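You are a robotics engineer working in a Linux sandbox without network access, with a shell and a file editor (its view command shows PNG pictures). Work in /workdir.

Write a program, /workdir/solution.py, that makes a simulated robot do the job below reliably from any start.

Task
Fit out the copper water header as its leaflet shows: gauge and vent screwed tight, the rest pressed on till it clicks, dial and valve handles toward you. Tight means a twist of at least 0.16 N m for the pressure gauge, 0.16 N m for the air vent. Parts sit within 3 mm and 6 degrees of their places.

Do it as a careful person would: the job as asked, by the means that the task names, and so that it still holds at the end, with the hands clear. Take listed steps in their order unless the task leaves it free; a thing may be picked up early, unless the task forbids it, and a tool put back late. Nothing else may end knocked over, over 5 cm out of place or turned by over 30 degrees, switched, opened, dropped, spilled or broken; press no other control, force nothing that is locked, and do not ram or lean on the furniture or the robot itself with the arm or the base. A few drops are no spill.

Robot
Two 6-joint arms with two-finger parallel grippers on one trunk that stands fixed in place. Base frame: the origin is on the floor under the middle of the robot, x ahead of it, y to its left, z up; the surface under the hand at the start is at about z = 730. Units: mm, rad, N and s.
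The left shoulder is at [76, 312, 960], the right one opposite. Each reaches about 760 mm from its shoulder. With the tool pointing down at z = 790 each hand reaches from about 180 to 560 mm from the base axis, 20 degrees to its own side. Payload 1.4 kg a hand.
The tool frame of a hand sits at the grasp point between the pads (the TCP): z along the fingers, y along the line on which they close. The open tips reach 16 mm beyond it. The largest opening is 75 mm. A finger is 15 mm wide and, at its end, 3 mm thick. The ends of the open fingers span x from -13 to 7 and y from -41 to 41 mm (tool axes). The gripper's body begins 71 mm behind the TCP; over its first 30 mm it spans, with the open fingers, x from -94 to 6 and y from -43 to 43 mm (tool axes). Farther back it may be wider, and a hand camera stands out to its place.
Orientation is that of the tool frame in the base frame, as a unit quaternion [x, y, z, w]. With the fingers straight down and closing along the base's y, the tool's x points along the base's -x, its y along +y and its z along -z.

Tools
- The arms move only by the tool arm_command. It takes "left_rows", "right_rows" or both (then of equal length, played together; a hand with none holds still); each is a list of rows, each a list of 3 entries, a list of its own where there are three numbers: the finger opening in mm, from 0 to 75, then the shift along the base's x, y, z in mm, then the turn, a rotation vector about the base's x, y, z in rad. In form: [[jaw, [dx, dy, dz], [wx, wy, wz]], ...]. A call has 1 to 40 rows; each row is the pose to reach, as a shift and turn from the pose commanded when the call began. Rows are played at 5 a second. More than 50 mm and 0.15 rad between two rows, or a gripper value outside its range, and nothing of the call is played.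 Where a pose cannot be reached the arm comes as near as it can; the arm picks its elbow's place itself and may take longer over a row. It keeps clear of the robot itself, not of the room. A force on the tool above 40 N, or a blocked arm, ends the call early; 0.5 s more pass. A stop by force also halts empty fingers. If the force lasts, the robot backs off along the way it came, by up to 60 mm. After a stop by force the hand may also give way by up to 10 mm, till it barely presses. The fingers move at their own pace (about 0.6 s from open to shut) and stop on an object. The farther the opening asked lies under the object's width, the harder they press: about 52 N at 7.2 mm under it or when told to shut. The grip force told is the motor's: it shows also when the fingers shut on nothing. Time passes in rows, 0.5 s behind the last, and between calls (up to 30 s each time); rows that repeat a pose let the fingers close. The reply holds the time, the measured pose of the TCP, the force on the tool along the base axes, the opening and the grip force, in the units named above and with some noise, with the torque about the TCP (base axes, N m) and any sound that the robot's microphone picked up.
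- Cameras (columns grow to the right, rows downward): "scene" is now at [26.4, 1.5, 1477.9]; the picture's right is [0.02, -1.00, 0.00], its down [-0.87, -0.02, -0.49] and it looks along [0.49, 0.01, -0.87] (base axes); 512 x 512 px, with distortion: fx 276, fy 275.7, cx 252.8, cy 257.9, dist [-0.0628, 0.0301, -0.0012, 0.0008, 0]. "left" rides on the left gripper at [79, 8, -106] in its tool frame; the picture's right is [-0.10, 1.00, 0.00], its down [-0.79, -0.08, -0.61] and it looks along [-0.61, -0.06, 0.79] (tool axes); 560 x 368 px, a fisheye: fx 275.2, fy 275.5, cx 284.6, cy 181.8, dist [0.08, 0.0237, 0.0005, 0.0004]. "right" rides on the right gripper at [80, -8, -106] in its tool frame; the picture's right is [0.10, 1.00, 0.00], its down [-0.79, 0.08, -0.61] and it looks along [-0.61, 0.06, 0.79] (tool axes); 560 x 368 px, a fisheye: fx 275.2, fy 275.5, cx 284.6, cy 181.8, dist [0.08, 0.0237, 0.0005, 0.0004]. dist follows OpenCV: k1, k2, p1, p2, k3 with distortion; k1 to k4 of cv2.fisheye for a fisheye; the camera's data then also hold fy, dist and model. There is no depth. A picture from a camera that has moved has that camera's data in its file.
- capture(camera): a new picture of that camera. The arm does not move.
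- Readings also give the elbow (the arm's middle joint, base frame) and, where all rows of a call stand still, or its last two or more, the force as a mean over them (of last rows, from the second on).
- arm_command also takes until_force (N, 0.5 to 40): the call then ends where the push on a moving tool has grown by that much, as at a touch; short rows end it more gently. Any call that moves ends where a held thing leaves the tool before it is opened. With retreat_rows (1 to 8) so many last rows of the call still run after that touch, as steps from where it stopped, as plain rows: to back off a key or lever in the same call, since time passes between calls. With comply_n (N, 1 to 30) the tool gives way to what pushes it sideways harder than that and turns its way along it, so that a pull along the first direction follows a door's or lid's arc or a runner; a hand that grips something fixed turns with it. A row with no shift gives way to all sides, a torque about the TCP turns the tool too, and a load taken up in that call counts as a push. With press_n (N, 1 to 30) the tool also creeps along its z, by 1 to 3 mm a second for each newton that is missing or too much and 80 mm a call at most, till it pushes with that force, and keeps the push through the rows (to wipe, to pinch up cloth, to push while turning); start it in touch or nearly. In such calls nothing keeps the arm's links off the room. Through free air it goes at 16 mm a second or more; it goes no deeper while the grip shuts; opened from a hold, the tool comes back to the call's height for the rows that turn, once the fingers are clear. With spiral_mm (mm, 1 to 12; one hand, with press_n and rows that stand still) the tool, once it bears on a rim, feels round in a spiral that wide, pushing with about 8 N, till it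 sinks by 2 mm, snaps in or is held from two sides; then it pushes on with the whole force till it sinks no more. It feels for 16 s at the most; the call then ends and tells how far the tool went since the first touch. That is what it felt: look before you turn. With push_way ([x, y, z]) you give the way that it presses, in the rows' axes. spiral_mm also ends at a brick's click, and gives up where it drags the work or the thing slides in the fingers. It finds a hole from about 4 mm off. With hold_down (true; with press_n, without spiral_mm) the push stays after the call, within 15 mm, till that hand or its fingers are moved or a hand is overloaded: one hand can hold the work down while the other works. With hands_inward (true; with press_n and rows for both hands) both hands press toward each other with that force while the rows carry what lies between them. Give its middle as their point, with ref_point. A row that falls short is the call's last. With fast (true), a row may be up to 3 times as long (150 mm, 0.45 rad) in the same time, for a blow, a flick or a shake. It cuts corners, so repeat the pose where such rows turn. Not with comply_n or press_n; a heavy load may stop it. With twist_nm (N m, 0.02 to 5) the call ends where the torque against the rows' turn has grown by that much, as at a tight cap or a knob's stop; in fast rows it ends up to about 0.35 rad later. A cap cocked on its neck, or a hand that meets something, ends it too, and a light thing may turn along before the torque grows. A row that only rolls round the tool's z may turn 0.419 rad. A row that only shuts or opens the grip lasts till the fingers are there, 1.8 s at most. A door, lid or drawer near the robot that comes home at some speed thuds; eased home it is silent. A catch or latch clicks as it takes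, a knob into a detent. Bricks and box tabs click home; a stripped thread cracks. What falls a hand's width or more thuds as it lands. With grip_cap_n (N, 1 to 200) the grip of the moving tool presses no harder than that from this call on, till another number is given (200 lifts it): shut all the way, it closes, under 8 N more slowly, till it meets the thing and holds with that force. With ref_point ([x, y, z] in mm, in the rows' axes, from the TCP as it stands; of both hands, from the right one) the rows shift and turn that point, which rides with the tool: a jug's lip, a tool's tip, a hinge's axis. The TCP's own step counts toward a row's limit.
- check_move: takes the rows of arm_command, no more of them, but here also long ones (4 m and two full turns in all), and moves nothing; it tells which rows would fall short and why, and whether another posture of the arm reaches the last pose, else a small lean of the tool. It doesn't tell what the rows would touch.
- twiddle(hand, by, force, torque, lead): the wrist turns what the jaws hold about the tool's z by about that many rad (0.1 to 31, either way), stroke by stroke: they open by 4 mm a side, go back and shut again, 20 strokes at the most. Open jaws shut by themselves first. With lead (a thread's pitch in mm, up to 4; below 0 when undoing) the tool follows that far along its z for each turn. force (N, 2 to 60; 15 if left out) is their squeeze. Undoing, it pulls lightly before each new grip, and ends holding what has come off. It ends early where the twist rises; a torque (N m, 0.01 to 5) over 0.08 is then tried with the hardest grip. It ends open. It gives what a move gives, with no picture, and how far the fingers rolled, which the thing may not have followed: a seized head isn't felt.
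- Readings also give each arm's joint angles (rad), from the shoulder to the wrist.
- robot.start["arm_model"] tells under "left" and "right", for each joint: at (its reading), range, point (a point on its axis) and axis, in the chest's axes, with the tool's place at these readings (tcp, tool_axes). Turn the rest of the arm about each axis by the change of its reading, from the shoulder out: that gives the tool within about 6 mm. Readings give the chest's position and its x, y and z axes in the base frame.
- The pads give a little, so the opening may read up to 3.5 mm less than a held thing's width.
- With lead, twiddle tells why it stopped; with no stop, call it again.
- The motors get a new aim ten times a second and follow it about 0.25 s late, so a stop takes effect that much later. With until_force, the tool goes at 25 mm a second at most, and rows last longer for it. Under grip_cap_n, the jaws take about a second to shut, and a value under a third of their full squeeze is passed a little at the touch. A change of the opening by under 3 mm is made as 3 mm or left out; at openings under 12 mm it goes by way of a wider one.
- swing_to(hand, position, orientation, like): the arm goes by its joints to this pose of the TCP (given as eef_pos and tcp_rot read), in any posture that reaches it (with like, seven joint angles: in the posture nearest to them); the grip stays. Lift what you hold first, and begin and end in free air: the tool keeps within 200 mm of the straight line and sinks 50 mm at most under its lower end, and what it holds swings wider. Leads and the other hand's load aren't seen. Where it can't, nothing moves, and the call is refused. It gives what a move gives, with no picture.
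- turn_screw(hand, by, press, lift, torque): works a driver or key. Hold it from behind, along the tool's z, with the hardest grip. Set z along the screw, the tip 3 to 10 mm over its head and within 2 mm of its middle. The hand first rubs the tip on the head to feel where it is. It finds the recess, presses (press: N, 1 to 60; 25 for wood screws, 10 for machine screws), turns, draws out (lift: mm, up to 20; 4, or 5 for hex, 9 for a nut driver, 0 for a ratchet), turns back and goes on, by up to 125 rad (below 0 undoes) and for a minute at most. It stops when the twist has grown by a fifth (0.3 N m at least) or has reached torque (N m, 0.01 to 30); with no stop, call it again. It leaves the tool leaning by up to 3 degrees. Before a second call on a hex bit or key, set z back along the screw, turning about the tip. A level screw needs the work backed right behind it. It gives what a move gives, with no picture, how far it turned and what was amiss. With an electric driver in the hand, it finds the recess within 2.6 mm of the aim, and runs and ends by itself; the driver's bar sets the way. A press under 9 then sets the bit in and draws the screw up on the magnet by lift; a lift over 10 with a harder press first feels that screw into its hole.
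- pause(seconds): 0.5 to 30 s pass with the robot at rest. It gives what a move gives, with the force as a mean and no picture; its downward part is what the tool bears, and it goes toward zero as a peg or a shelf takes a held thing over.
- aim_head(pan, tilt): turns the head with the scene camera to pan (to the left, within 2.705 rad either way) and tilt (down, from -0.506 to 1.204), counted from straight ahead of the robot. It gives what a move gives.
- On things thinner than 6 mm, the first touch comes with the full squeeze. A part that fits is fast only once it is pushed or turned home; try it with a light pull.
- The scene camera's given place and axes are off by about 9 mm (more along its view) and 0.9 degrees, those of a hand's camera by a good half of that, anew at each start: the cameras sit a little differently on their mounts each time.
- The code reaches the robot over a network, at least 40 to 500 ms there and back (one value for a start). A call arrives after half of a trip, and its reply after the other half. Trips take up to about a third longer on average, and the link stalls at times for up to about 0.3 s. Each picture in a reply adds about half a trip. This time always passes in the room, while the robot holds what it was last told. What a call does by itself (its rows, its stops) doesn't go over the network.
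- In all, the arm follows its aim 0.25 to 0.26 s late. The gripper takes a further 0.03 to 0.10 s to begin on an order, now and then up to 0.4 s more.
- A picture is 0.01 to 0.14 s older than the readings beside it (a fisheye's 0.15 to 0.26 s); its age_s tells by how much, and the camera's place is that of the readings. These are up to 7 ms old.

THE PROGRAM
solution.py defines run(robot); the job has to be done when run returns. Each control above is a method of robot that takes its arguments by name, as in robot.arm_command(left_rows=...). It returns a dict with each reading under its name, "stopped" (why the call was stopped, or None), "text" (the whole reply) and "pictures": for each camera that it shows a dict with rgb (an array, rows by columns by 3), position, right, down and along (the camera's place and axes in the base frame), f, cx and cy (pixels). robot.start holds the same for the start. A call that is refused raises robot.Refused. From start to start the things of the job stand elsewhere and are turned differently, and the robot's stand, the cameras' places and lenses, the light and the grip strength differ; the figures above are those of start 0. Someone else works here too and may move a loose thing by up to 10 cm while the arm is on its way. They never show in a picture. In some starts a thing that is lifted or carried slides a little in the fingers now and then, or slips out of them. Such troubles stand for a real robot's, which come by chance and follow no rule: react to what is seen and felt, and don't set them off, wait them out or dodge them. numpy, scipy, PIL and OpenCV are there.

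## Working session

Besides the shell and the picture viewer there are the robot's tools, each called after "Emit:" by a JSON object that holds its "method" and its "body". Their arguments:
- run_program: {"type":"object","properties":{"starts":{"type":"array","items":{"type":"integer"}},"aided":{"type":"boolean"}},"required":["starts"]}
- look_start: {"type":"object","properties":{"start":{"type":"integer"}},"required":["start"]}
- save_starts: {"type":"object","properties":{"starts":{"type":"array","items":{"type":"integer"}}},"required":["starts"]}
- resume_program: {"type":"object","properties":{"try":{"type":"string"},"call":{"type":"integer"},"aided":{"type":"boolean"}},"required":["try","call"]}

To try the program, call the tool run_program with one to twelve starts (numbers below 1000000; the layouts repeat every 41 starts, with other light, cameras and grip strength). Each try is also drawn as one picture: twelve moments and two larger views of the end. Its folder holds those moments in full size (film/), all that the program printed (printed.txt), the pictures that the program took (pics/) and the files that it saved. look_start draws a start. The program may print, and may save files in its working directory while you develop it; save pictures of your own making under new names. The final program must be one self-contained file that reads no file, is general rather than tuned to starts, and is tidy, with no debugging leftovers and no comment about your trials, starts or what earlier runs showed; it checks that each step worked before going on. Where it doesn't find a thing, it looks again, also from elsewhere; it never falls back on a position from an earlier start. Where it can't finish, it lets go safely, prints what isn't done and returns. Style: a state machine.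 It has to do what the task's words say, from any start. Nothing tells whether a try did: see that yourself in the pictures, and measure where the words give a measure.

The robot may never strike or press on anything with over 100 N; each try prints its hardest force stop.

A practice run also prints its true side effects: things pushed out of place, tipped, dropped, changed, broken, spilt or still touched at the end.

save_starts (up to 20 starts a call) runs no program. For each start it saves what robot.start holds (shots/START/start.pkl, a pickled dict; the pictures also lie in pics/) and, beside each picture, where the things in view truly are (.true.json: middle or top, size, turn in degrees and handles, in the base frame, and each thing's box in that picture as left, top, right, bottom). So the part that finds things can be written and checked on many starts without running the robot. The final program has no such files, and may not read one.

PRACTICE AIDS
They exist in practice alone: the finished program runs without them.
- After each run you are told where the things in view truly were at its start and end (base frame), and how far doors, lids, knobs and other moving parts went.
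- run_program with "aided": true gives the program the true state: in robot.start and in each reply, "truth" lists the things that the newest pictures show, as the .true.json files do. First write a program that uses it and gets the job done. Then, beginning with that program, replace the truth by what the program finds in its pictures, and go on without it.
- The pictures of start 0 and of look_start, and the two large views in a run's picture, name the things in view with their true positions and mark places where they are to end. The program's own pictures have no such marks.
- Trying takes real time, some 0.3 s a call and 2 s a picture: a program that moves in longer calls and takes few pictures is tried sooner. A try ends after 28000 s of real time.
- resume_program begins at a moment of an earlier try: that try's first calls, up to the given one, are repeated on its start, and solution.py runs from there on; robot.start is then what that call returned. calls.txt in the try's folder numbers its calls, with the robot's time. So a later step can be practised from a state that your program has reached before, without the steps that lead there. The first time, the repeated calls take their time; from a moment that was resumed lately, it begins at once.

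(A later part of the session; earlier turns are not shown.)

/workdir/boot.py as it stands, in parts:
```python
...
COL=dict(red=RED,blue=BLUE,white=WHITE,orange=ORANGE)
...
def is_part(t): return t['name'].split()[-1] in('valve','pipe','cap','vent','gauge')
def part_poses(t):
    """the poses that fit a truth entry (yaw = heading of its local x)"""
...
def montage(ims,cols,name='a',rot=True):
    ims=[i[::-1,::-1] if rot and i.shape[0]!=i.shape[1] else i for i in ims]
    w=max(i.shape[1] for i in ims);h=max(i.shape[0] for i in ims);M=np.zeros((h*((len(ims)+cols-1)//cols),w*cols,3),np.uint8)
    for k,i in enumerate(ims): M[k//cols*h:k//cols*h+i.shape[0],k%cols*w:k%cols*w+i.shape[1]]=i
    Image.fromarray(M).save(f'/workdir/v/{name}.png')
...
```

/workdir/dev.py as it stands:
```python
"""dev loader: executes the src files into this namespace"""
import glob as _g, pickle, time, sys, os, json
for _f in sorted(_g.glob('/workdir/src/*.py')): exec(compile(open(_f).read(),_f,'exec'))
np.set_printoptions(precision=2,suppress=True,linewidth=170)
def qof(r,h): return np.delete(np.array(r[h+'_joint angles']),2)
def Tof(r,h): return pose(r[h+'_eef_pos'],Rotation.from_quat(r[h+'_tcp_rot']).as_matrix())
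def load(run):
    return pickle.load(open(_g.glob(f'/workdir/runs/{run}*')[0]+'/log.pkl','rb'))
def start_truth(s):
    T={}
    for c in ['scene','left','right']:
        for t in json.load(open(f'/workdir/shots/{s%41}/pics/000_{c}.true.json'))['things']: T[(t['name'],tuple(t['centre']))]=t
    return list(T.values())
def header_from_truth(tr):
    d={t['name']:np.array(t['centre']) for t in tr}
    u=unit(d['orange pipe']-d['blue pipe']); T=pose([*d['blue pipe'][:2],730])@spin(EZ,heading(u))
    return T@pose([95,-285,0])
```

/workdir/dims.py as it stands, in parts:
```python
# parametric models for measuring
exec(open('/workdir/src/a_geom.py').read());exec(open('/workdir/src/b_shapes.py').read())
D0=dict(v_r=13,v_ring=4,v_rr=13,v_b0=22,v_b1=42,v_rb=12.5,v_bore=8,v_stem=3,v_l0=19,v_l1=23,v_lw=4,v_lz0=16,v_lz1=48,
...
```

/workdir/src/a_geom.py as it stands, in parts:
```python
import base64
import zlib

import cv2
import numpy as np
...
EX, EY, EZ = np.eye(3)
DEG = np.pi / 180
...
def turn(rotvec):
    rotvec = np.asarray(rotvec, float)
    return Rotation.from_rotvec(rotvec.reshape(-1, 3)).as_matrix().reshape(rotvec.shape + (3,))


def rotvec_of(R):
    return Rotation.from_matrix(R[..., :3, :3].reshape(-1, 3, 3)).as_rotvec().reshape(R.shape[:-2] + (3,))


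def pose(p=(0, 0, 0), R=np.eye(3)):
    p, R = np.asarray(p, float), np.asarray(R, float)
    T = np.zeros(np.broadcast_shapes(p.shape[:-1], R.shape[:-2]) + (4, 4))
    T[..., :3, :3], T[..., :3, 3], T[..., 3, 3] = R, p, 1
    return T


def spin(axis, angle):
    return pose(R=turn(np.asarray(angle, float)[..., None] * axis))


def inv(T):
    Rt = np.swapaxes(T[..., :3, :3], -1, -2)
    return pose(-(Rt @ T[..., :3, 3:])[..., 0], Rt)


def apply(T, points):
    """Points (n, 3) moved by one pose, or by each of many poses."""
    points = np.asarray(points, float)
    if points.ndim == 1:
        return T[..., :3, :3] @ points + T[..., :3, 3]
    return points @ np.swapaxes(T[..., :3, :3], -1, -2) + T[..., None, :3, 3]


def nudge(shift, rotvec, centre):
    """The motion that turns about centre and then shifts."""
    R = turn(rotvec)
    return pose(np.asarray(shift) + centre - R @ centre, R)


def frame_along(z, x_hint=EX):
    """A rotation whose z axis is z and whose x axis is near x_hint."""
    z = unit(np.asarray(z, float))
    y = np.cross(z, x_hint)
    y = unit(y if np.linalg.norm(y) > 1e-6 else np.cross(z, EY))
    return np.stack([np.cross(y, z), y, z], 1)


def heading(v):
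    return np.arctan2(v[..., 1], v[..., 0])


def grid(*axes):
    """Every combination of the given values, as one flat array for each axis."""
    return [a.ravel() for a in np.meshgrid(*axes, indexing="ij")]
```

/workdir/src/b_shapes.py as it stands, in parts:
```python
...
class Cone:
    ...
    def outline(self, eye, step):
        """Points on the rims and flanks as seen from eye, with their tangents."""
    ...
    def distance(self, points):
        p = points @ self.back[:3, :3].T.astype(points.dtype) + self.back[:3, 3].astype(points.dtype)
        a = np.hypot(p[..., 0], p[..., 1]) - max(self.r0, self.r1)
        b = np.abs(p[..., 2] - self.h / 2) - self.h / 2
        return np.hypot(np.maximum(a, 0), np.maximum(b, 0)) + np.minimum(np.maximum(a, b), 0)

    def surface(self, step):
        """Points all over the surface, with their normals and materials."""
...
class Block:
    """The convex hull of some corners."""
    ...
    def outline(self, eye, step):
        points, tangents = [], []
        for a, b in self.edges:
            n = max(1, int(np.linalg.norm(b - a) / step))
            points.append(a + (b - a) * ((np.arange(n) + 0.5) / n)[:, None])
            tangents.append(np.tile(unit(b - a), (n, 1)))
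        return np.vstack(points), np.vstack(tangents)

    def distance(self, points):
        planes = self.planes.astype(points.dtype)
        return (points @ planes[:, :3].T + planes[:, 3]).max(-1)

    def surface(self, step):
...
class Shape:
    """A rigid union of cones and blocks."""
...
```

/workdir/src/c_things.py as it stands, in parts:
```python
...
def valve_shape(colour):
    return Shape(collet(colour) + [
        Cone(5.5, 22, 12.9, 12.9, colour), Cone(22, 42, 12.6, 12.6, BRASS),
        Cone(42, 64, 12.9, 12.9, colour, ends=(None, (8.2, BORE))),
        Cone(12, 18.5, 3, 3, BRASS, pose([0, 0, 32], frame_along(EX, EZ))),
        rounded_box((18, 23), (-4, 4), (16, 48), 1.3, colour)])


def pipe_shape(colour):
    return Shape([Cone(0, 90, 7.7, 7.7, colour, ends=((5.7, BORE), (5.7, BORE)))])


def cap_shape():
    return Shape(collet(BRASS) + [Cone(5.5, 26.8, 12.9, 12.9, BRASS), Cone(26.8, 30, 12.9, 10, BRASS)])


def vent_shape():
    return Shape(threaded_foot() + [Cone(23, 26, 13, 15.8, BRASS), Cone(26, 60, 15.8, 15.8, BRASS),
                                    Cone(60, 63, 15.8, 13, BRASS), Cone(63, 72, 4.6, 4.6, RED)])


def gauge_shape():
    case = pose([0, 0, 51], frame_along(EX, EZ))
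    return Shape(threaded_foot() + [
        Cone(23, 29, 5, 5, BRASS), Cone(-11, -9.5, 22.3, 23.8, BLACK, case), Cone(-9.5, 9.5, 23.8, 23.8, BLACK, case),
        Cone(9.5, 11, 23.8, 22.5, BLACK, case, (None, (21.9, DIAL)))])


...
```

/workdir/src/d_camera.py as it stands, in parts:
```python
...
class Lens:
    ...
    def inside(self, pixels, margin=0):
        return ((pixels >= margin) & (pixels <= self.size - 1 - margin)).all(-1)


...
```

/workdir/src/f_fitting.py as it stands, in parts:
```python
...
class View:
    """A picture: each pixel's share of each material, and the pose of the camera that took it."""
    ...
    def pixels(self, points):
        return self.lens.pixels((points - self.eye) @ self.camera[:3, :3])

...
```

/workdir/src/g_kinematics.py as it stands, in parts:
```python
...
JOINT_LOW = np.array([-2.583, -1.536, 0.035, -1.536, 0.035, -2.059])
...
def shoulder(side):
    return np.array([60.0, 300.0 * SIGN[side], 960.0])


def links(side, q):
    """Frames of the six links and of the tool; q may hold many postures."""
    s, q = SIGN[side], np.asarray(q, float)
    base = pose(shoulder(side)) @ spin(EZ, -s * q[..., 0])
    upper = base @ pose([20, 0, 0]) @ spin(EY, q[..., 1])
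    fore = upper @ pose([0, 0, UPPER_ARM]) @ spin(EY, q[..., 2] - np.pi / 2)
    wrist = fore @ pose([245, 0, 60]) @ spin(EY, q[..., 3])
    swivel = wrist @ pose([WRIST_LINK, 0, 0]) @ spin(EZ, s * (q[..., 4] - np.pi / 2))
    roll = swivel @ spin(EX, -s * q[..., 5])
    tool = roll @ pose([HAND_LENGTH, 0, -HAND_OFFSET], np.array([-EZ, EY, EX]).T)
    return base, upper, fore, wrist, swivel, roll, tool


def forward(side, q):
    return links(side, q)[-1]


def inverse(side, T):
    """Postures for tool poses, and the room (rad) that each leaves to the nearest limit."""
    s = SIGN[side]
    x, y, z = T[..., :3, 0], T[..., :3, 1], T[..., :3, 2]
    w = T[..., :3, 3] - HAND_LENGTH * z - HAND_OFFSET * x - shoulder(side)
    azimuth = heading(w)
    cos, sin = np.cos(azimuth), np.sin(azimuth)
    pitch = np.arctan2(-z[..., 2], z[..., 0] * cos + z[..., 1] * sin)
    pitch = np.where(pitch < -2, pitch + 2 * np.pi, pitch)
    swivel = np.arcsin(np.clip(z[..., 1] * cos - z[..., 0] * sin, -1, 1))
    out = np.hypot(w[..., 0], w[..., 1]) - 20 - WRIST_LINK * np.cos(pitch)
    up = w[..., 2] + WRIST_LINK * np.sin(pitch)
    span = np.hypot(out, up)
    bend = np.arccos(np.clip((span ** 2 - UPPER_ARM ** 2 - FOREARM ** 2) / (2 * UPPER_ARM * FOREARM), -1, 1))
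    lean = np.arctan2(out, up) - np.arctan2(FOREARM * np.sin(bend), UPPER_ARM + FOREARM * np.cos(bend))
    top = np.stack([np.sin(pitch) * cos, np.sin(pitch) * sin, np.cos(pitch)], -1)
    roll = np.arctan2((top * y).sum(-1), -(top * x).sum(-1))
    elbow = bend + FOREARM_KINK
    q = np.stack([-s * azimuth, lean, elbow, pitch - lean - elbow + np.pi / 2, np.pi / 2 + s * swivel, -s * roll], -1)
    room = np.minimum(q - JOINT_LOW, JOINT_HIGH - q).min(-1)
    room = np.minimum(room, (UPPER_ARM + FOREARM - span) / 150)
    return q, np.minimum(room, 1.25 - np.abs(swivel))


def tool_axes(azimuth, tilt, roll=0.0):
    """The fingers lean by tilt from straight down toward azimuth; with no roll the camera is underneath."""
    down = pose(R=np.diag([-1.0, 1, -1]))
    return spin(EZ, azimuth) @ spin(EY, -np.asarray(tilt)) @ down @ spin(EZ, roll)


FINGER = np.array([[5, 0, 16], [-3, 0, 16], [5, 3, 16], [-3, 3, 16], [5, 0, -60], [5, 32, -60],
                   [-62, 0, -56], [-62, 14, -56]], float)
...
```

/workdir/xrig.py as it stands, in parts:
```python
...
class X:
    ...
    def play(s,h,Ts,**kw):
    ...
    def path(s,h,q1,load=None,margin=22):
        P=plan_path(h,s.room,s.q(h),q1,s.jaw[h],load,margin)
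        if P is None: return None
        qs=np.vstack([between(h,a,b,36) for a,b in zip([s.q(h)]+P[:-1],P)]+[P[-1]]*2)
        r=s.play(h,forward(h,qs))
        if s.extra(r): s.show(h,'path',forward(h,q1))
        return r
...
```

```bash
cd /workdir && mkdir -p old && cp -r src old/src1 && sed -i "s#/workdir/src/\*.py#'+os.environ.get('SRC','/workdir/src')+'/*.py#" dev.py && python - <<'E'
s=open('src/g_kinematics.py').read()
a=s.index('def inverse(side, T):'); b=s.index('def tool_axes')
s=s.replace('def inverse(side, T):','def inverse(side, T, offsets=0):')
s=s.replace('''    room = np.minimum(q - JOINT_LOW''','''    q = q - offsets
    room = np.minimum(q - JOINT_LOW''')
a=s.index('FINGER = np.array')
s=s[:a]+'''class Arm:
    """An arm's true geometry, learnt from its camera: a Kalman filter over what the readings leave out.

    The errors are the shoulder's shift and turn, lasting joint offsets, and the joints' play."""

    LASTING = np.concatenate([[12, 12, 3], np.array([0.4, 0.6, 1.2, 0.5, 1.0, 1.2, 1.5, 1.3, 3.0]) * DEG])
    PLAY = np.array([0.16, 0.12, 0.2, 0.25, 0.2, 0.2]) * DEG

    def __init__(self, side):
        self.side = side
        self.error, self.spread = np.zeros(18), np.diag(np.concatenate([self.LASTING, self.PLAY]) ** 2)

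    def _base(self, error):
        return nudge(error[:3], error[3:6], shoulder(self.side))

    def frames(self, q, error=None):
        error = self.error if error is None else error
        return self._base(error) @ np.array(links(self.side, q + error[6:12] + error[12:]))

    def tool(self, q):
        return self.frames(q)[-1]

    def solve(self, T):
        """The joint readings at which the tool truly has these poses, and their room to the limits."""
        return inverse(self.side, inv(self._base(self.error)) @ T, self.error[6:12] + self.error[12:])

    def moved(self, way):
        """The play is partly forgotten when the joints have gone so far."""
        keep = np.concatenate([np.ones(12), np.full(6, 0.8 * np.exp(-way / 0.4))])
        self.error = self.error * keep
        self.spread = self.spread * np.outer(keep, keep)
        self.spread[12:, 12:] += np.diag(self.PLAY ** 2 * (1 - keep[12:] ** 2))

    def slope(self, q):
        """How the tool shifts and turns with each error."""
        T = self.tool(q)
        return np.stack([difference(self.frames(q, self.error + 1e-4 * e)[-1], T, T[:3, 3]) / 1e-4
                         for e in np.eye(18)], 1)

    def doubt(self, q):
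        J = self.slope(q)
        return J @ self.spread @ J.T

    def learn(self, q, seen, information):
        """Take in that the tool is at seen, with this information (which includes the former doubt)."""
        J, T = self.slope(q), self.tool(q)
        doubt = J @ self.spread @ J.T
        gain = self.spread @ J.T @ np.linalg.inv(doubt)
        self.error = self.error + gain @ difference(seen, T, T[:3, 3])
        self.spread = self.spread - gain @ (doubt - np.linalg.inv(information)) @ gain.T


# A finger, level by level along the tool's z: its thickness, and how far back it reaches along x.
FINGER_Z = np.array([-59.2, -47.2, -39.2, -31.2, -21.2, -12.2, 2.8, 8.8, 12.8, 14.8])
FINGER_THICK = np.array([24.2, 22.7, 19.1, 15.8, 11.5, 7.7, 4.8, 3.7, 3.0, 2.4])
FINGER_BACK = np.array([-62.0, -51.6, -43.5, -35.8, -30.5, -24.6, -14.9, -9.5, -5.9, -3.9])
FINGER_FRONT, FINGER_TIP = 7.3, 15.5


@lru_cache(8)
def finger_shape(opening):
    """Both fingers, in the tool's frame."""
    levels = [[[FINGER_FRONT, 0, z], [FINGER_FRONT, thick, z], [back, 0, z], [back, thick / 2, z]]
              for z, thick, back in zip(FINGER_Z, FINGER_THICK, FINGER_BACK)]
    return Shape([Block((np.array(a + b) + [0, opening / 2, 0]) * [1, s, 1], ROBOT)
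                  for a, b in zip(levels, levels[1:]) for s in (1, -1)])


@lru_cache(32)
def hand_balls(opening):
    """Balls (x, y, z in the tool's frame, and radius) that cover the hand."""
    balls = []
    for z, r in ((14, 1.4), (9, 1.9), (3, 2.4), (-5, 3), (-14, 4), (-25, 4), (-37, 5), (-52, 7)):
        back, thick = (np.interp(z, FINGER_Z, a) for a in (FINGER_BACK, FINGER_THICK))
        for share in np.linspace(0, 1, 2 + int((-back) / 18)):
            x, outer = back + r + share * (FINGER_FRONT - back - 2 * r), max(thick * (1 + share) / 2 - r, r)
            balls += [[x, s * (opening / 2 + outer), z, r] for s in (1, -1)]
    balls += [[x, s * (opening / 2 + 12), -64, 13] for x in (-84, -64, -44, -24, -5) for s in (1, -1)]
    balls += [[x, y, -80, 20] for x in (-78, -56, -34, -12) for y in (-26, 0, 26)]
    balls += [[-44, 0, z, 34] for z in (-110, -140, -175)]
    balls += [[x, 0, -124, 12] for x in (0, 20, 40, 60)] + [[85, y, -116, 20] for y in (-8, 8)]
    return np.array(balls, float)


LINK_BALLS = {1: np.array([[0, 0, z, 52] for z in (130, 200, 264)], float),
              2: np.array([[x, 0, 55, 48] for x in (0, 60, 120, 180, 245)], float),
              3: np.array([[35, 0, 0, 42], [66, 0, 50, 46], [66, 0, 72, 46]], float)}


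class Room:
    """What an arm has to keep clear of: the bench, the robot's trunk and some (shape, pose) pairs."""

    REACH = 30.0

    def __init__(self, things):
        self.solids = []
        for shape, T in things:
            for solid in shape.solids:
                points = apply(T, solid.corners if isinstance(solid, Block) else solid.outline(EX * 1e4, 6)[0])
                self.solids.append((solid, inv(T).astype(np.float32), points.min(0), points.max(0)))

    def gaps(self, centres, radii):
        """The free space between balls and the things, up to REACH."""
        points = centres.reshape(-1, 3).astype(np.float32)
        r = np.broadcast_to(radii, centres.shape[:-1]).ravel().astype(np.float32)
        gap = np.full(len(r), self.REACH, np.float32)
        x, y, z = np.ascontiguousarray(points.T)
        bottom, wide = z - r - self.REACH, r + self.REACH
        for solid, back, low, high in self.solids:
            near = np.flatnonzero(bottom < high[2])
            for c, lo, hi in ((y, low[1], high[1]), (x, low[0], high[0])):
                near = near[np.abs(c[near] - np.float32((lo + hi) / 2)) < np.float32((hi - lo) / 2) + wide[near]]
            if len(near):
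                gap[near] = np.minimum(gap[near], solid.distance(apply(back, points[near])) - r[near])
        return gap.reshape(centres.shape[:-1])

    def clearance(self, arm, q, opening, load=np.empty((0, 4))):
        """The least gap between the room and the arm in postures q; load: balls that the hand carries.

        Bulky parts are known less well and count as nearer; the fingertips may come close to the bench."""
        frames = arm.frames(q)
        balls = [(frames[-1], np.vstack([hand_balls(round(opening)), load]))]
        balls += [(frames[i], b) for i, b in LINK_BALLS.items()]
        centres = np.concatenate([apply(T, b[:, :3]) for T, b in balls], -2)
        radii = np.concatenate([b[:, 3] for _, b in balls])
        trunk = np.hypot(centres[..., 0] + 20, centres[..., 1]) - 90 - radii
        bench = centres[..., 2] - BENCH_Z - radii + np.where(radii < 2.5, 4, 0)
        return (np.minimum(self.gaps(centres, radii), np.minimum(trunk, bench)) - np.where(radii > 10, 3, 0)).min(-1)


def between(side, q0, q1, spacing):
    """Postures from q0 (left out) to q1 such that the hand goes about spacing mm from one to the next."""
    T = forward(side, np.linspace(q0, q1, 9))
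    way = np.linalg.norm(np.diff(T[:, :3, 3], axis=0), axis=1).max()
    swing = np.linalg.norm(rotvec_of(inv(T[:-1]) @ T[1:]), axis=1).max()
    return np.linspace(q0, q1, 2 + int(8 * max(way, 310 * swing) / spacing))[1:]


def plan_path(arm, room, q0, q1, opening, load=np.empty((0, 4)), margin=18.0):
    """Postures to pass from q0 to q1, or None.  Near its ends the path may be as tight as they are."""
    ends = np.array([q0, q1])
    tight, places = room.clearance(arm, ends, opening, load), arm.tool(ends)

    def free(a, b):
        qs = between(arm.side, a, b, 18)
        T = arm.tool(qs)[:, None]
        away = np.linalg.norm(T[..., :3, 3] - places[:, :3, 3], axis=-1)
        away = away + 60 * np.linalg.norm(rotvec_of(inv(places) @ T), axis=-1)
        need = np.minimum((tight - 2 + 0.15 * away).min(1), margin)
        return (room.clearance(arm, qs, opening, load) >= need).all()

    if free(q0, q1):
        return [q1]
    rng = np.random.default_rng(1)
    raised = [arm.solve(pose([0, 0, up]) @ places @ pose([0, 0, -back]))
              for up, back in ((50, 0), (0, 60), (60, 50), (120, 0), (100, 100), (0, 140), (180, 60))]
    near = np.vstack([q[ok > 0.02] for q, ok in raised])
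    share = rng.random((500, 1))
    wide = q0 * share + q1 * (1 - share) + rng.normal(size=(500, 6)) * [0.25, 0.35, 0.35, 0.35, 0.25, 0.3]
    wide[:, 1] -= 0.25
    back, ok = arm.solve(arm.tool(wide))
    vias = np.vstack([near, wide[(ok > 0.04) & (np.abs(back - wide).max(1) < 0.01)]])
    vias = vias[room.clearance(arm, vias, opening, load) > margin]
    weight = np.array([2.0, 2.0, 1.6, 1.0, 0.8, 0.6])

    def length(a, b):
        return np.linalg.norm((a - b) * weight, axis=-1)

    starts, goals = [], []
    for via in vias[np.argsort(length(vias, q0) + length(vias, q1))][:90]:
        leaves, arrives = free(q0, via), free(via, q1)
        if leaves and arrives:
            return [via, q1]
        pairs = [(via, b) for b in goals[:4]] if leaves else [(a, via) for a in starts[:4]] if arrives else []
        for a, b in pairs:
            if free(a, b):
                return [a, b, q1]
        starts += [via] * bool(leaves)
        goals += [via] * bool(arrives)
    return None
'''
s=s.replace("return self._base(error) @ np.array(links(self.side, q + error[6:12] + error[12:]))","return links(self.side, q + error[6:12] + error[12:], self._base(error))")
s=s.replace("def links(side, q):","def links(side, q, stand=np.eye(4)):").replace("base = pose(shoulder(side)) @","base = stand @ pose(shoulder(side)) @")
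open('src/g_kinematics.py','w').write(s)
s=open('src/a_geom.py').read()
s=s.replace("import zlib\n","import zlib\nfrom functools import lru_cache\n")
s=s.replace('''def frame_along''','''def difference(T, origin, centre):
    """The [shift, turn] that nudge needs to bring origin to T."""
    motion = T @ inv(origin)
    return np.concatenate([apply(motion, centre) - centre, rotvec_of(motion)], -1)


def raised(T, height):
    return pose([0, 0, height]) @ T


def frame_along''')
s=s.replace('''def spin(axis, angle):
    return pose(R=turn(np.asarray(angle, float)[..., None] * axis))''','''def spin(axis, angle):
    angle, K = np.asarray(angle, float)[..., None, None], np.cross(np.eye(3), axis)
    return pose(R=np.eye(3) + np.sin(angle) * K + (1 - np.cos(angle)) * (K @ K))''')
open('src/a_geom.py','w').write(s)
s=open('src/g_kinematics.py').read()
s=s.replace("raised = [arm.solve(pose([0, 0, up]) @ places @ pose([0, 0, -back]))\n              for","lifted = [arm.solve(raised(places, up) @ pose([0, 0, -back]))\n              for").replace("in raised])","in lifted])")
open('src/g_kinematics.py','w').write(s)
E
cat > src/h_grasps.py <<'E'
# --------------------------------------------------------------------------
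# Grasps, and the hand-overs by way of the bench that bring a part to its place.
# --------------------------------------------------------------------------

TURNS = np.arange(16) * np.pi / 8
NO_TWINS = np.eye(4)[None]


def lying(height, roll=0.0, lift=0.0):
    """A part on its side: its axis, along x, is so high at the foot and rises by lift."""
    return pose([0, 0, height]) @ spin(EY, np.pi / 2 - lift) @ spin(EZ, roll)


class Kind:
    """A kind of part: its shape, how it rests, and the tool's poses in its frame that hold it well.

    A hold is (azimuths, heights on the axis, width, pad points (x, z) of the tool that go there)."""

    def __init__(self, name, shape, length, holds, rests, round_=False):
        self.name, self.shape, self.length = name, shape, length
        self.twins = spin(EZ, TURNS) if round_ else NO_TWINS
        self.middle = np.array([0, 0, length / 2])
        self.rests = np.array([pose(-apply(T, self.middle) * [1, 1, 0]) @ T for T in rests])
        points, found = shape.surface(1.5)[0].astype(np.float32), []
        for azimuths, heights, width, pads in holds:
            for height, (x, z) in ((h, p) for h in heights for p in pads):
                azimuth, lean = grid(azimuths, np.arange(-23, 25) * 7.5 * DEG)
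                G = pose([0, 0, height]) @ tool_axes(azimuth, lean) @ pose([-x, 0, -z])
                found += [(g, width, a, self._contact(apply(inv(g).astype(np.float32), points), width))
                          for g, a in zip(G, lean)]
        self.grasps, self.widths, self.leans, contact = map(np.array, zip(*(f for f in found if f[3] > 10)))
        self.flaws = 8 / contact

    @staticmethod
    def _contact(points, width):
        """The length along which the pads bear on the part, or 0 if anything else is in their way."""
        x, y, z = points[:, 0], np.abs(points[:, 1]), points[:, 2]
        inset = np.minimum(np.minimum(FINGER_TIP - z, FINGER_FRONT - x), x - np.interp(z, FINGER_Z, FINGER_BACK))
        bearing = points[(inset > 0) & (y > width / 2 - 0.5) & (z > -12)]
        if len(bearing) < 6 or z.min() < -54 or (y[inset > -2] > width / 2 + 0.5).any():
            return 0.0
        return np.hypot(np.ptp(bearing[:, 0]), np.ptp(bearing[:, 2]))

    def load(self, grasp):
        """Balls in the tool's frame that cover the part."""
        points = apply(inv(grasp), self.shape.surface(8)[0])
        return np.column_stack([points, np.full(len(points), 0.5)])


TIP_PAD, DEEP_PAD = (1.7, 8.5), (-2.0, -2.0)


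@lru_cache(None)
def kind_of(name, colour=None):
    upright, one = np.eye(4), [0.0]
    if name == "valve":
        return Kind(name, valve_shape(colour), 64, [(TURNS, (5, 58.5), 26, [TIP_PAD]), (TURNS, (55,), 26, [DEEP_PAD])],
                    [upright, lying(13, 67.5 * DEG), lying(13, -67.5 * DEG)])
    if name == "cap":
        return Kind(name, cap_shape(), 30, [(one, (15, 19), 26, [TIP_PAD])], [upright, lying(13)], True)
    if name == "pipe":
        return Kind(name, pipe_shape(colour), 90, [(one, (60, 76), 15.5, [(1.7, 10.5), DEEP_PAD])], [lying(7.7)], True)
    if name == "vent":
        return Kind(name, vent_shape(), 72, [(one, (46,), 31.8, [(1.7, 6.0), DEEP_PAD])], [lying(16)], True)
    return Kind(name, gauge_shape(), 75, [((0, np.pi), (51,), 47.8, [(1.7, 11.0), (0.0, 5.0)]),
                                          ((np.pi / 2, -np.pi / 2), (57,), 22, [(0.0, 2.0)])],
                [lying(11), lying(11, np.pi)])


def jaw_for(width):
    """The opening with which the fingers pass over a part."""
    return width + 13


def tool_costs(arm, room, T, width, lift):
    """What it costs to stand at the tool poses T and to rise from them by lift; inf where it can't be done."""
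    costs = np.full(len(T), np.inf)
    lowest = apply(T, [[85, 0, -116], [-78, 0, -80]])[..., 2].min(-1)
    k = np.flatnonzero((T[:, 2, 2] < 0.2) & (np.abs(T[:, 2, 1]) < 0.3) & (lowest > BENCH_Z + 24))
    (q, ok), (high, ok_high) = arm.solve(T[k]), arm.solve(raised(T[k], lift))
    ok = np.minimum(ok, ok_high)
    good = (ok > 0.04) & (np.abs(q - high).max(-1) < 1)
    k, q, ok = k[good], q[good], ok[good]
    for some in np.array_split(np.arange(len(k)), len(k) // 1500 + 1) if len(k) else ():
        gap = room.clearance(arm, q[some], jaw_for(width))
        costs[k[some]] = np.where(gap > 0.5, 4 / (np.abs(gap) + 0.5) + 0.05 / ok[some], np.inf)
    return costs + 4 * np.abs(T[:, 2, 1])


def hold_costs(arm, room, kind, poses, grasps, lift=35, twins=None):
    """For the part at each pose and each of the given grasps: the cost, and the tool's pose."""
    twins = kind.twins if twins is None else twins
    T = (poses[:, None] @ twins)[:, :, None] @ kind.grasps[grasps]
    costs = np.full(T.shape[:3], np.inf)
    for width in set(kind.widths[grasps]):
        k = kind.widths[grasps] == width
        costs[:, :, k] = tool_costs(arm, room, T[:, :, k].reshape(-1, 4, 4), width, lift).reshape(costs[:, :, k].shape)
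    best = costs.argmin(1)
    return costs.min(1) + kind.flaws[grasps] / 2, np.take_along_axis(T, best[:, None, :, None, None], 1)[:, 0]


def plan_move(arms, room, kind, picks, finals, rests):
    """The first of the carries that lead from one of the picks to one of the finals, or None.

    picks and finals hold each arm's cost of each grasp, rests the poses at which the part may be put down.
    The answer is the cost, the arm, the grasp, and the rest to go to (None for the part's place)."""
    table = {side: np.full((len(rests), len(kind.grasps)), np.nan) for side in arms}

    def costs(side, rows, columns):
        rows, columns = np.flatnonzero(rows), np.flatnonzero(columns)
        unknown = np.isnan(table[side][np.ix_(rows, columns)])
        rows, columns = rows[unknown.any(1)], columns[unknown.any(0)]
        for some in np.array_split(rows, len(rows) // 24 + 1) if len(rows) else ():
            table[side][np.ix_(some, columns)] = hold_costs(arms[side], room, kind, rests[some], columns)[0]
        return np.nan_to_num(table[side], nan=np.inf, posinf=np.inf)

    plans = [((picks[s] + finals[s]).min(), s, (picks[s] + finals[s]).argmin(), None) for s in arms]
    everywhere, ahead = np.ones(len(rests), bool), finals
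    for depth in (1, 2):
        if not len(rests) or min(p[0] for p in plans) < 2 + 3 * depth:
            break
        if depth == 2:
            ahead = {s: (costs(s, np.isfinite(left), np.ones(len(kind.grasps))) + left[:, None]).min(0) for s in arms}
        left = 1.5 + np.min([(costs(s, everywhere, np.isfinite(ahead[s])) + ahead[s]).min(1) for s in arms], 0)
        for s in arms:
            total = costs(s, np.isfinite(left), np.isfinite(picks[s])) + picks[s] + left[:, None]
            rest, grasp = np.unravel_index(total.argmin(), total.shape)
            plans.append((total.min(), s, grasp, rests[rest]))
    best = min(plans, key=lambda p: p[0])
    return best if np.isfinite(best[0]) else None
E
cat > t1.py <<'E'
from dev import *
for n,c in(('valve',RED),('cap',None),('pipe',RED),('vent',None),('gauge',None)):
    t=time.time();k=kind_of(n,c);print(n,len(k.grasps),k.flaws.min(),k.flaws.max(),time.time()-t)
k=kind_of('valve',RED);m=np.abs(np.abs(k.grasps[:,0,1])-np.cos(22.5*DEG))<.01;print(sorted(set((k.leans[m]/DEG).round())))
print(np.allclose(spin(EZ,.3)[:3,:3],turn([0,0,.3])))
E
python t1.py
```

```text
valve 1378 0.1975089143385422 0.7369389049101166 0.22732257843017578
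cap 96 0.2695756244256217 0.583192844566758 0.010111331939697266
pipe 159 0.19324832343156145 0.5247621495676924 0.016138792037963867
vent 96 0.2373685029722422 0.419462285569173 0.014651060104370117
gauge 278 0.19166992751723388 0.5136564746033943 0.05679631233215332
[np.float64(-172.0), np.float64(-165.0), np.float64(-158.0), np.float64(-150.0), np.float64(-142.0), np.float64(-135.0), np.float64(-128.0), np.float64(-120.0), np.float64(-112.0), np.float64(-105.0), np.float64(-98.0), np.float64(-90.0), np.float64(-82.0), np.float64(-75.0), np.float64(-68.0), np.float64(-60.0), np.float64(-52.0), np.float64(-45.0), np.float64(-38.0), np.float64(-30.0), np.float64(-22.0), np.float64(-15.0), np.float64(-7.0), np.float64(0.0), np.float64(7.0), np.float64(15.0), np.float64(22.0), np.float64(30.0), np.float64(38.0), np.float64(45.0), np.float64(52.0), np.float64(60.0), np.float64(68.0), np.float64(75.0), np.float64(82.0), np.float64(90.0), np.float64(98.0), np.float64(105.0), np.float64(112.0), np.float64(120.0), np.float64(128.0), np.float64(135.0), np.float64(142.0), np.float64(150.0), np.float64(158.0), np.float64(165.0), np.float64(172.0), np.float64(180.0)]
True
```

```bash
cd /workdir && cat > feas.py <<'E'
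from boot import *
PL=dict(gauge=190,red=125,blue=75,white=-25,orange=-75,vent=-190)
def spots(H,room,n=5):
    x,y=grid(np.arange(-200,-70,20),np.arange(-240,241,20));P=apply(H,np.stack([x,y,0*x+15],1))
    free=room.gaps(P,45.);d=np.stack([np.abs(np.linalg.norm((P-shoulder(s))[:,:2],axis=1)-400) for s in SIGN],1)
    c=np.where(free>0,d.min(1)+.4*d.max(1)-4*free,np.inf);out=[]
    while len(out)<n and np.isfinite(c.min()):
        p=P[c.argmin()];out.append(p-15*EZ);c[np.linalg.norm(P-p,axis=1)<75]=np.inf
    return np.array(out)
def true_pose(t,flip):
    k=t['name'].split()[-1];P=part_poses(t)
    if t['tilt']==0: return P[0]
    c=np.array(t['centre']);kd=kind_of(k,COL.get(t['name'].split()[0]))
    if k=='valve':
        T=min(P,key=lambda T:abs(T[2,0]+.38));return T@pose([0,0,64])@spin(EX,np.pi) if flip else T
    T=P[-1]
    if t['tilt']==90:
        T=pose([*c[:2],730])@spin(EZ,heading(T[:3,2])+np.pi*flip)@kd.rests[0]
    return T
arms={s:Arm(s) for s in SIGN}
if __name__=='__main__':
 for st in eval(sys.argv[1]):
  tr=start_truth(st);H=header_from_truth(tr);fixed=[(HEADER,H),(TIMBER,H),(OTHER_KIT,H),(LEAFLET,H@pose([265,0,0]))]
  parts=[[t['name'],kind_of(t['name'].split()[-1],COL.get(t['name'].split()[0])),true_pose(t,int(sys.argv[2]))] for t in tr if is_part(t)]
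  order=['air vent','pressure gauge','stop cap','stop cap']+[c+' valve' for c in('orange','white','blue','red')]+[c+' pipe' for c in('orange','white','blue','red')];done=[];caps=[25,-125];out=[];t0=time.time()
  for n in order:
    p=[p for p in parts if p[0]==n and not any(p is d for d in done)][0];k=p[1];done.append(p)
    y=caps.pop() if k.name=='cap' else PL[n.split()[0 if k.name in('valve','pipe') else 1]]
    goal=H@pose([0,y,dict(cap=60,valve=60,pipe=103,vent=62,gauge=62)[k.name]])@spin(EZ,np.pi)
    room=Room(fixed+[(a[1].shape,a[2]) for a in parts if a is not p]);allg=np.arange(len(k.grasps))
    fin={s:hold_costs(arms[s],room,k,goal[None],allg,45,spin(EZ,TURNS) if k.name=='gauge' else None)[0][0]+np.where(np.abs(k.leans)<(85 if k.name=='pipe' else 55)*DEG,np.abs(k.leans)**2,np.inf) for s in arms}
    S=spots(H,room);rests=np.array([pose(s)@spin(EZ,a)@r for s in S for r in k.rests for a in (TURNS[:1] if len(k.twins)>1 and r[2,2]>.9 else TURNS)])
    msg=n[0]+n.split()[-1][0]+':'
    for it in range(4):
        picks={s:hold_costs(arms[s],room,k,p[2][None],allg,45 if k.name=='pipe' else 30)[0][0] for s in arms}
        pl=plan_move(arms,room,k,picks,fin,rests)
        if pl is None: msg+='FAIL(%d,%d,%d)'%(sum(np.isfinite(a).sum() for a in picks.values()),sum(np.isfinite(a).sum() for a in fin.values()),len(S));break
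        msg+=pl[1][0]+'%d'%(k.leans[pl[2]]/DEG)+('' if pl[3] is None else 'U' if pl[3][2,2]>.9 else '_')+('!' if it==0 and pl[0]>8 else '')
        if pl[3] is None: break
        p[2]=pl[3]
    out.append(msg);p[2]=goal
  print(st,' '.join(out),'%.0fs'%(time.time()-t0),flush=True)
E
export OMP_NUM_THREADS=1 OPENBLAS_NUM_THREADS=1; (python feas.py "range(41)" 0 > f0.txt 2>&1 &) ; time python feas.py "range(41)" 1 > f1.txt 2>&1; cat f0.txt; grep -o '^[0-9]* \|[a-z]*:[^ ]*FAIL[^ ]*' f1.txt | tr '\n' ' '
```

```text
0 av:l-82_r-45 pg:l52 sc:r37 sc:r29 ov:FAIL(0,125,5) wv:FAIL(0,118,5) bv:r82_!l-45Ul22 rv:FAIL(0,101,5) op:l45 wp:l37 bp:l29 rp:l29 8s
1 av:r112_r-45 pg:FAIL(0,72,5) sc:r22 sc:r29 ov:l-45Ur22 wv:l-45Ur22 bv:FAIL(0,73,5) rv:r-45Ul37 op:l59_r-45 wp:r52 bp:r45 rp:l45 3s
2 av:r105_r-45 pg:FAIL(0,178,5) sc:r45 sc:FAIL(0,60,5) ov:l59Ur7 wv:r-45Ur7 bv:r90_l52 rv:r-75_l52 op:r37 wp:r22 bp:l22 rp:l14 4s
3 av:FAIL(0,30,5) pg:FAIL(0,114,5) sc:r14 sc:r22 ov:r-45Ur7 wv:r112_l-45 bv:l-45Ul22 rv:r-59_l52 op:l45 wp:l37 bp:l22 rp:l22 3s
4 av:r-45 pg:l-45 sc:r29 sc:FAIL(0,25,5) ov:l90_r-45Ur29 wv:l-45Ul37 bv:l-59Ul29 rv:l67Ul29 op:l45 wp:l37 bp:l29 rp:l29 3s
5 av:r-112_r-45 pg:FAIL(0,96,5) sc:l37 sc:r-22 ov:FAIL(0,230,5) wv:r-45Ur22 bv:l135_!r-45Ul14 rv:r-82_l-45Ul14 op:l29 wp:l29 bp:l14 rp:l14 8s
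6 av:r-45 pg:FAIL(0,108,5) sc:r-7 sc:r22 ov:l-97_r-45Ur14 wv:l-97_r-45Ur14 bv:FAIL(0,139,5) rv:r67Ul-14 op:l52 wp:l45 bp:l29 rp:l29 7s
7 av:l-52_r-45 pg:l-45 sc:r29 sc:l-7 ov:l-59Ur14 wv:l135_l-45 bv:FAIL(1,193,5) rv:l-97_r-45Ul14 op:l29 wp:l29 bp:l14 rp:l14 6s
8 av:FAIL(0,30,5) pg:r105_l-45 sc:r7 sc:r29 ov:r-52Ur7 wv:r-52Ur7 bv:l-67_l52 rv:l90_l52 op:r45 wp:r37 bp:r29 rp:l29 3s
9 av:r-45 pg:FAIL(0,108,5) sc:r22 sc:r45 ov:r-45Ur14 wv:FAIL(0,112,5) bv:FAIL(0,139,5) rv:r82_r-45Ul22 op:l52 wp:l45 bp:l29 rp:l29 7s
10 av:r-22 pg:r-52_l-45 sc:r7 sc:r-7 ov:r-45Ur7 wv:r-45Ur7 bv:l-45Ul22 rv:FAIL(0,175,5) op:l45 wp:l37 bp:l22 rp:l22 4s
11 av:FAIL(0,42,5) pg:r52 sc:r7 sc:r7 ov:r-82_l-45 wv:r59Ul7 bv:r-52Ul7 rv:r-45Ul22 op:l22 wp:l14 bp:l-7 rp:l14 3s
12 av:r105_r-45 pg:r90_l-45 sc:r22 sc:l22 ov:l-97_l-45 wv:r82_l-45 bv:l135_l52 rv:FAIL(4,157,5) op:l37 wp:l29 bp:l22 rp:l22 4s
13 av:r52 pg:r-45 sc:r7 sc:r7 ov:FAIL(0,215,5) wv:r90_l-45 bv:l105_l52 rv:l-97_l52 op:l37 wp:l29 bp:l22 rp:l14 4s
14 av:r-52 pg:FAIL(12,124,5) sc:l37 sc:r7 ov:l-82_l-45 wv:r127_l-45 bv:l-52Ul7 rv:l-52Ul14 op:l29 wp:l22 bp:l14 rp:l14 3s
15 av:r-52 pg:FAIL(0,108,5) sc:l37Ur-7 sc:r22 ov:r-52Ur14 wv:FAIL(0,112,5) bv:FAIL(0,139,5) rv:r-52Ul22 op:l52 wp:l45 bp:l29 rp:l29 5s
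16 av:r52 pg:l-45 sc:r14 sc:r-14 ov:l52 wv:l52 bv:FAIL(0,254,5) rv:l-45Ul14 op:l22 wp:l22 bp:l14 rp:l14 3s
17 av:r-45 pg:FAIL(0,108,5) sc:r22 sc:r45 ov:r90_l-45Ur22 wv:r59Ur22 bv:r-45Ur29 rv:r-59Ul22 op:l52 wp:l45 bp:l29 rp:l29 3s
18 av:FAIL(0,30,5) pg:r-67_l-45 sc:r14 sc:r22 ov:l-45Ur14 wv:l90_r-45Ur14 bv:FAIL(0,135,5) rv:r59Ur29 op:r52 wp:r45 bp:r37 rp:l37 5s
19 av:r119_r-45 pg:r-59_l-45 sc:r22 sc:r22 ov:r-45Ur14 wv:r90_l-45Ur14 bv:l97_r-45Ur29 rv:l90_r-45Ul22 op:l52 wp:l45 bp:l29 rp:l29 7s
20 av:r-45 pg:FAIL(0,108,5) sc:r14 sc:r29 ov:l-97_l-45 wv:l-45 bv:l90_l52 rv:r-59Ul22 op:l37 wp:l29 bp:l22 rp:l22 2s
21 av:r97_r-45 pg:r7 sc:r-7 sc:r-7 ov:l127_r-45 wv:r97_r-45 bv:r67Ur7 rv:FAIL(0,168,5) op:r14 wp:r7 bp:r7 rp:r7 3s
22 av:r-45 pg:FAIL(0,102,5) sc:r29 sc:l29 ov:r-45Ur22 wv:FAIL(0,118,5) bv:r-45Ul22 rv:l-45Ul22 op:l45 wp:l37 bp:l29 rp:l29 3s
23 av:r105_r-45 pg:r82_l-45 sc:r7 sc:l7 ov:r-82_l-45 wv:r0 bv:l97_l52 rv:l119_l52 op:l22 wp:l14 bp:l-7 rp:l14 3s
24 av:r82_r-45 pg:FAIL(0,114,5) sc:r14 sc:r37 ov:FAIL(0,145,5) wv:r90_l-45Ur14 bv:r-45Ur22 rv:r-45Ul29 op:r52 wp:r45 bp:r37 rp:l37 5s
25 av:r-97_r-45 pg:FAIL(0,124,5) sc:r14 sc:r22 ov:r-45Ur7 wv:r90_l-45 bv:l119_l52 rv:r-97_l52 op:l29 wp:l22 bp:l14 rp:l14 3s
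26 av:FAIL(0,30,5) pg:r-112_!l-45 sc:l37Ur-7 sc:r22 ov:l-45Ur22 wv:l-45Ur22 bv:r-52Ur29 rv:l-45Ul-14 op:l52 wp:l45 bp:l29 rp:l29 2s
27 av:l-90_r-45 pg:r-75_l-45 sc:FAIL(0,31,5) sc:r14 ov:r-45Ur7 wv:r-52Ur7 bv:FAIL(0,239,5) rv:FAIL(0,175,5) op:l45 wp:l37 bp:l22 rp:l22 6s
28 av:FAIL(0,34,5) pg:FAIL(0,92,5) sc:r37 sc:l22 ov:l135_r-45Ur22 wv:FAIL(0,122,5) bv:r119_r59Ul22 rv:l90_r-45Ul22 op:l37 wp:l37 bp:l22 rp:l22 8s
29 av:r82_r-45 pg:FAIL(0,114,5) sc:r22 sc:r-7 ov:FAIL(0,145,5) wv:l-45Ur14 bv:r-45Ur22 rv:l-59Ur29 op:r52 wp:r45 bp:r37 rp:l37 3s
30 av:r-37 pg:r97_l-45 sc:r29 sc:r7 ov:r90_l-45 wv:FAIL(0,238,5) bv:r-59_l52 rv:l-52Ul7 op:l37 wp:l29 bp:l22 rp:l14 4s
31 av:r105_r-45 pg:FAIL(0,178,5) sc:r7 sc:r7 ov:l82_l52 wv:r-45Ur-14 bv:l-52Ur7 rv:l0 op:r37 wp:r22 bp:l22 rp:l14 3s
32 av:r97_r-45 pg:r-75_l-45 sc:l37 sc:l37 ov:r37 wv:FAIL(0,122,5) bv:l-90_r-45Ul22 rv:FAIL(0,117,5) op:l37 wp:l37 bp:l22 rp:l22 6s
33 av:r-45 pg:FAIL(0,108,5) sc:FAIL(0,29,5) sc:r22 ov:l90_r-45Ur14 wv:r90_l-45Ur22 bv:r112_l59Ur29 rv:FAIL(0,109,5) op:l52 wp:l45 bp:l29 rp:l29 8s
34 av:r112_r-45 pg:r105_l-45 sc:r37 sc:r7 ov:r-59Ur7 wv:r-45Ur7 bv:l-45Ur7 rv:FAIL(3,179,5) op:r45 wp:r29 bp:r22 rp:l29 4s
35 av:l-45_r-45 pg:l-45 sc:r7 sc:l22 ov:r-45Ur14 wv:FAIL(0,210,5) bv:r-59Ul14 rv:r-45Ul14 op:l29 wp:l29 bp:l14 rp:l14 4s
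36 av:l119_r-45 pg:r-90_l-45 sc:r14 sc:r-7 ov:r59Ur7 wv:r-45Ur7 bv:l-45_l52 rv:l52 op:l45 wp:l37 bp:l22 rp:l22 2s
37 av:r-59_r-45 pg:FAIL(0,146,5) sc:r29 sc:r-7 ov:r-45Ur7 wv:r-82_l-45 bv:l-75_l52 rv:l-59Ul7 op:l37 wp:l29 bp:l22 rp:l14 3s
38 av:r90_r-45 pg:FAIL(0,114,5) sc:l37Ur7 sc:r22 ov:l-59Ur14 wv:FAIL(0,130,5) bv:FAIL(0,135,5) rv:l97_r-45Ul29 op:r52 wp:r45 bp:r37 rp:l37 6s
0  ov:FAIL(0,125,5) wv:FAIL(0,118,5) rv:FAIL(0,101,5) 1  pg:FAIL(0,72,5) bv:FAIL(0,73,5) 2  pg:FAIL(0,178,5) sc:FAIL(0,60,5) ov:FAIL(9,231,5) 3  av:FAIL(0,30,5) pg:FAIL(0,114,5) 4  sc:FAIL(0,25,5) 5  pg:FAIL(0,96,5) ov:FAIL(0,230,5) 6  pg:FAIL(0,108,5) bv:FAIL(0,139,5) 7  bv:FAIL(1,193,5) 8  av:FAIL(0,30,5) 9  pg:FAIL(0,108,5) wv:FAIL(0,112,5) bv:FAIL(0,139,5) 10  pg:FAIL(0,114,5) rv:FAIL(0,175,5) 11  av:FAIL(0,42,5) 12  rv:FAIL(4,157,5) 13  ov:FAIL(0,215,5) 14  pg:FAIL(12,124,5) 15  pg:FAIL(0,108,5) wv:FAIL(0,112,5) bv:FAIL(0,139,5) 16  bv:FAIL(0,254,5) 17  av:FAIL(0,30,5) pg:FAIL(0,108,5) 18  av:FAIL(0,30,5) bv:FAIL(0,135,5) 19  20  pg:FAIL(0,108,5) 21  rv:FAIL(0,168,5) 22  wv:FAIL(0,118,5) 23  24  pg:FAIL(0,114,5) ov:FAIL(1,145,5) 25  pg:FAIL(0,124,5) 26  av:FAIL(0,30,5) 27  sc:FAIL(0,31,5) bv:FAIL(0,239,5) rv:FAIL(0,175,5) 28  av:FAIL(0,34,5) pg:FAIL(0,92,5) wv:FAIL(0,122,5) 29  pg:FAIL(0,114,5) ov:FAIL(0,145,5) 30  wv:FAIL(0,238,5) 31  pg:FAIL(0,178,5) 32  av:FAIL(0,34,5) wv:FAIL(0,122,5) rv:FAIL(0,117,5) 33  sc:FAIL(0,29,5) rv:FAIL(0,109,5) 34  pg:FAIL(0,168,5) rv:FAIL(3,179,5) 35  wv:FAIL(0,210,5) 36  37  38  pg:FAIL(0,114,5) wv:FAIL(0,130,5) bv:FAIL(0,135,5) 39  pg:FAIL(0,96,5) ov:FAIL(0,230,5) rv:FAIL(0,146,5) 40  pg:FAIL(0,102,5) ov:FAIL(0,125,5) wv:FAIL(0,118,5) 
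real	2m54.333s
user	2m50.152s
sys	0m3.112s
```

```bash
cd /workdir && cat > t1.py <<'E'
from boot import *
ims=[]
TB=[box((-30,30),(-225,225),(0,14),WOOD),box((-120,80),(267,303),(0,40),WOOD),box((-90,90),(-295,-259),(0,40),WOOD)]
exec(open('t2.py').read()) if os.path.exists('t2.py') else 0
for tgt in([-20,285,30],[0,-275,30],[0,-200,10],[0,200,10]):
  c=[]
  for st in(0,1):
    L=load(f'007_start{st}');cams,names,Ts=pickle.load(open(f'boot{st}.pkl','rb'));pics=[p for p in L['pics'] if p['cam']!='scene'];H=Ts[0]
    for p,C in zip(pics,cams):
        v=View(p,None,C);P=apply(H,tgt);px=v.pixels(P)
        if v.lens.inside(px,40) and px[1]<140: c.append((abs(np.linalg.norm(P-v.eye)-230),p,v,H))
  for d,p,v,H in sorted(c,key=lambda a:a[0])[:3]:
    im=p['rgb'].copy()
    for b in TB:
        px=v.pixels(apply(H,b.outline(0,4)[0]));px=np.rint(px[v.lens.inside(px,1)]).astype(int);im[px[:,1],px[:,0]]=(0,0,255)
    ims.append(cv2.resize(im[:250],None,fx=1.15,fy=1.15))
montage(ims,3)
E
python t1.py
```

```text
(no output)
```

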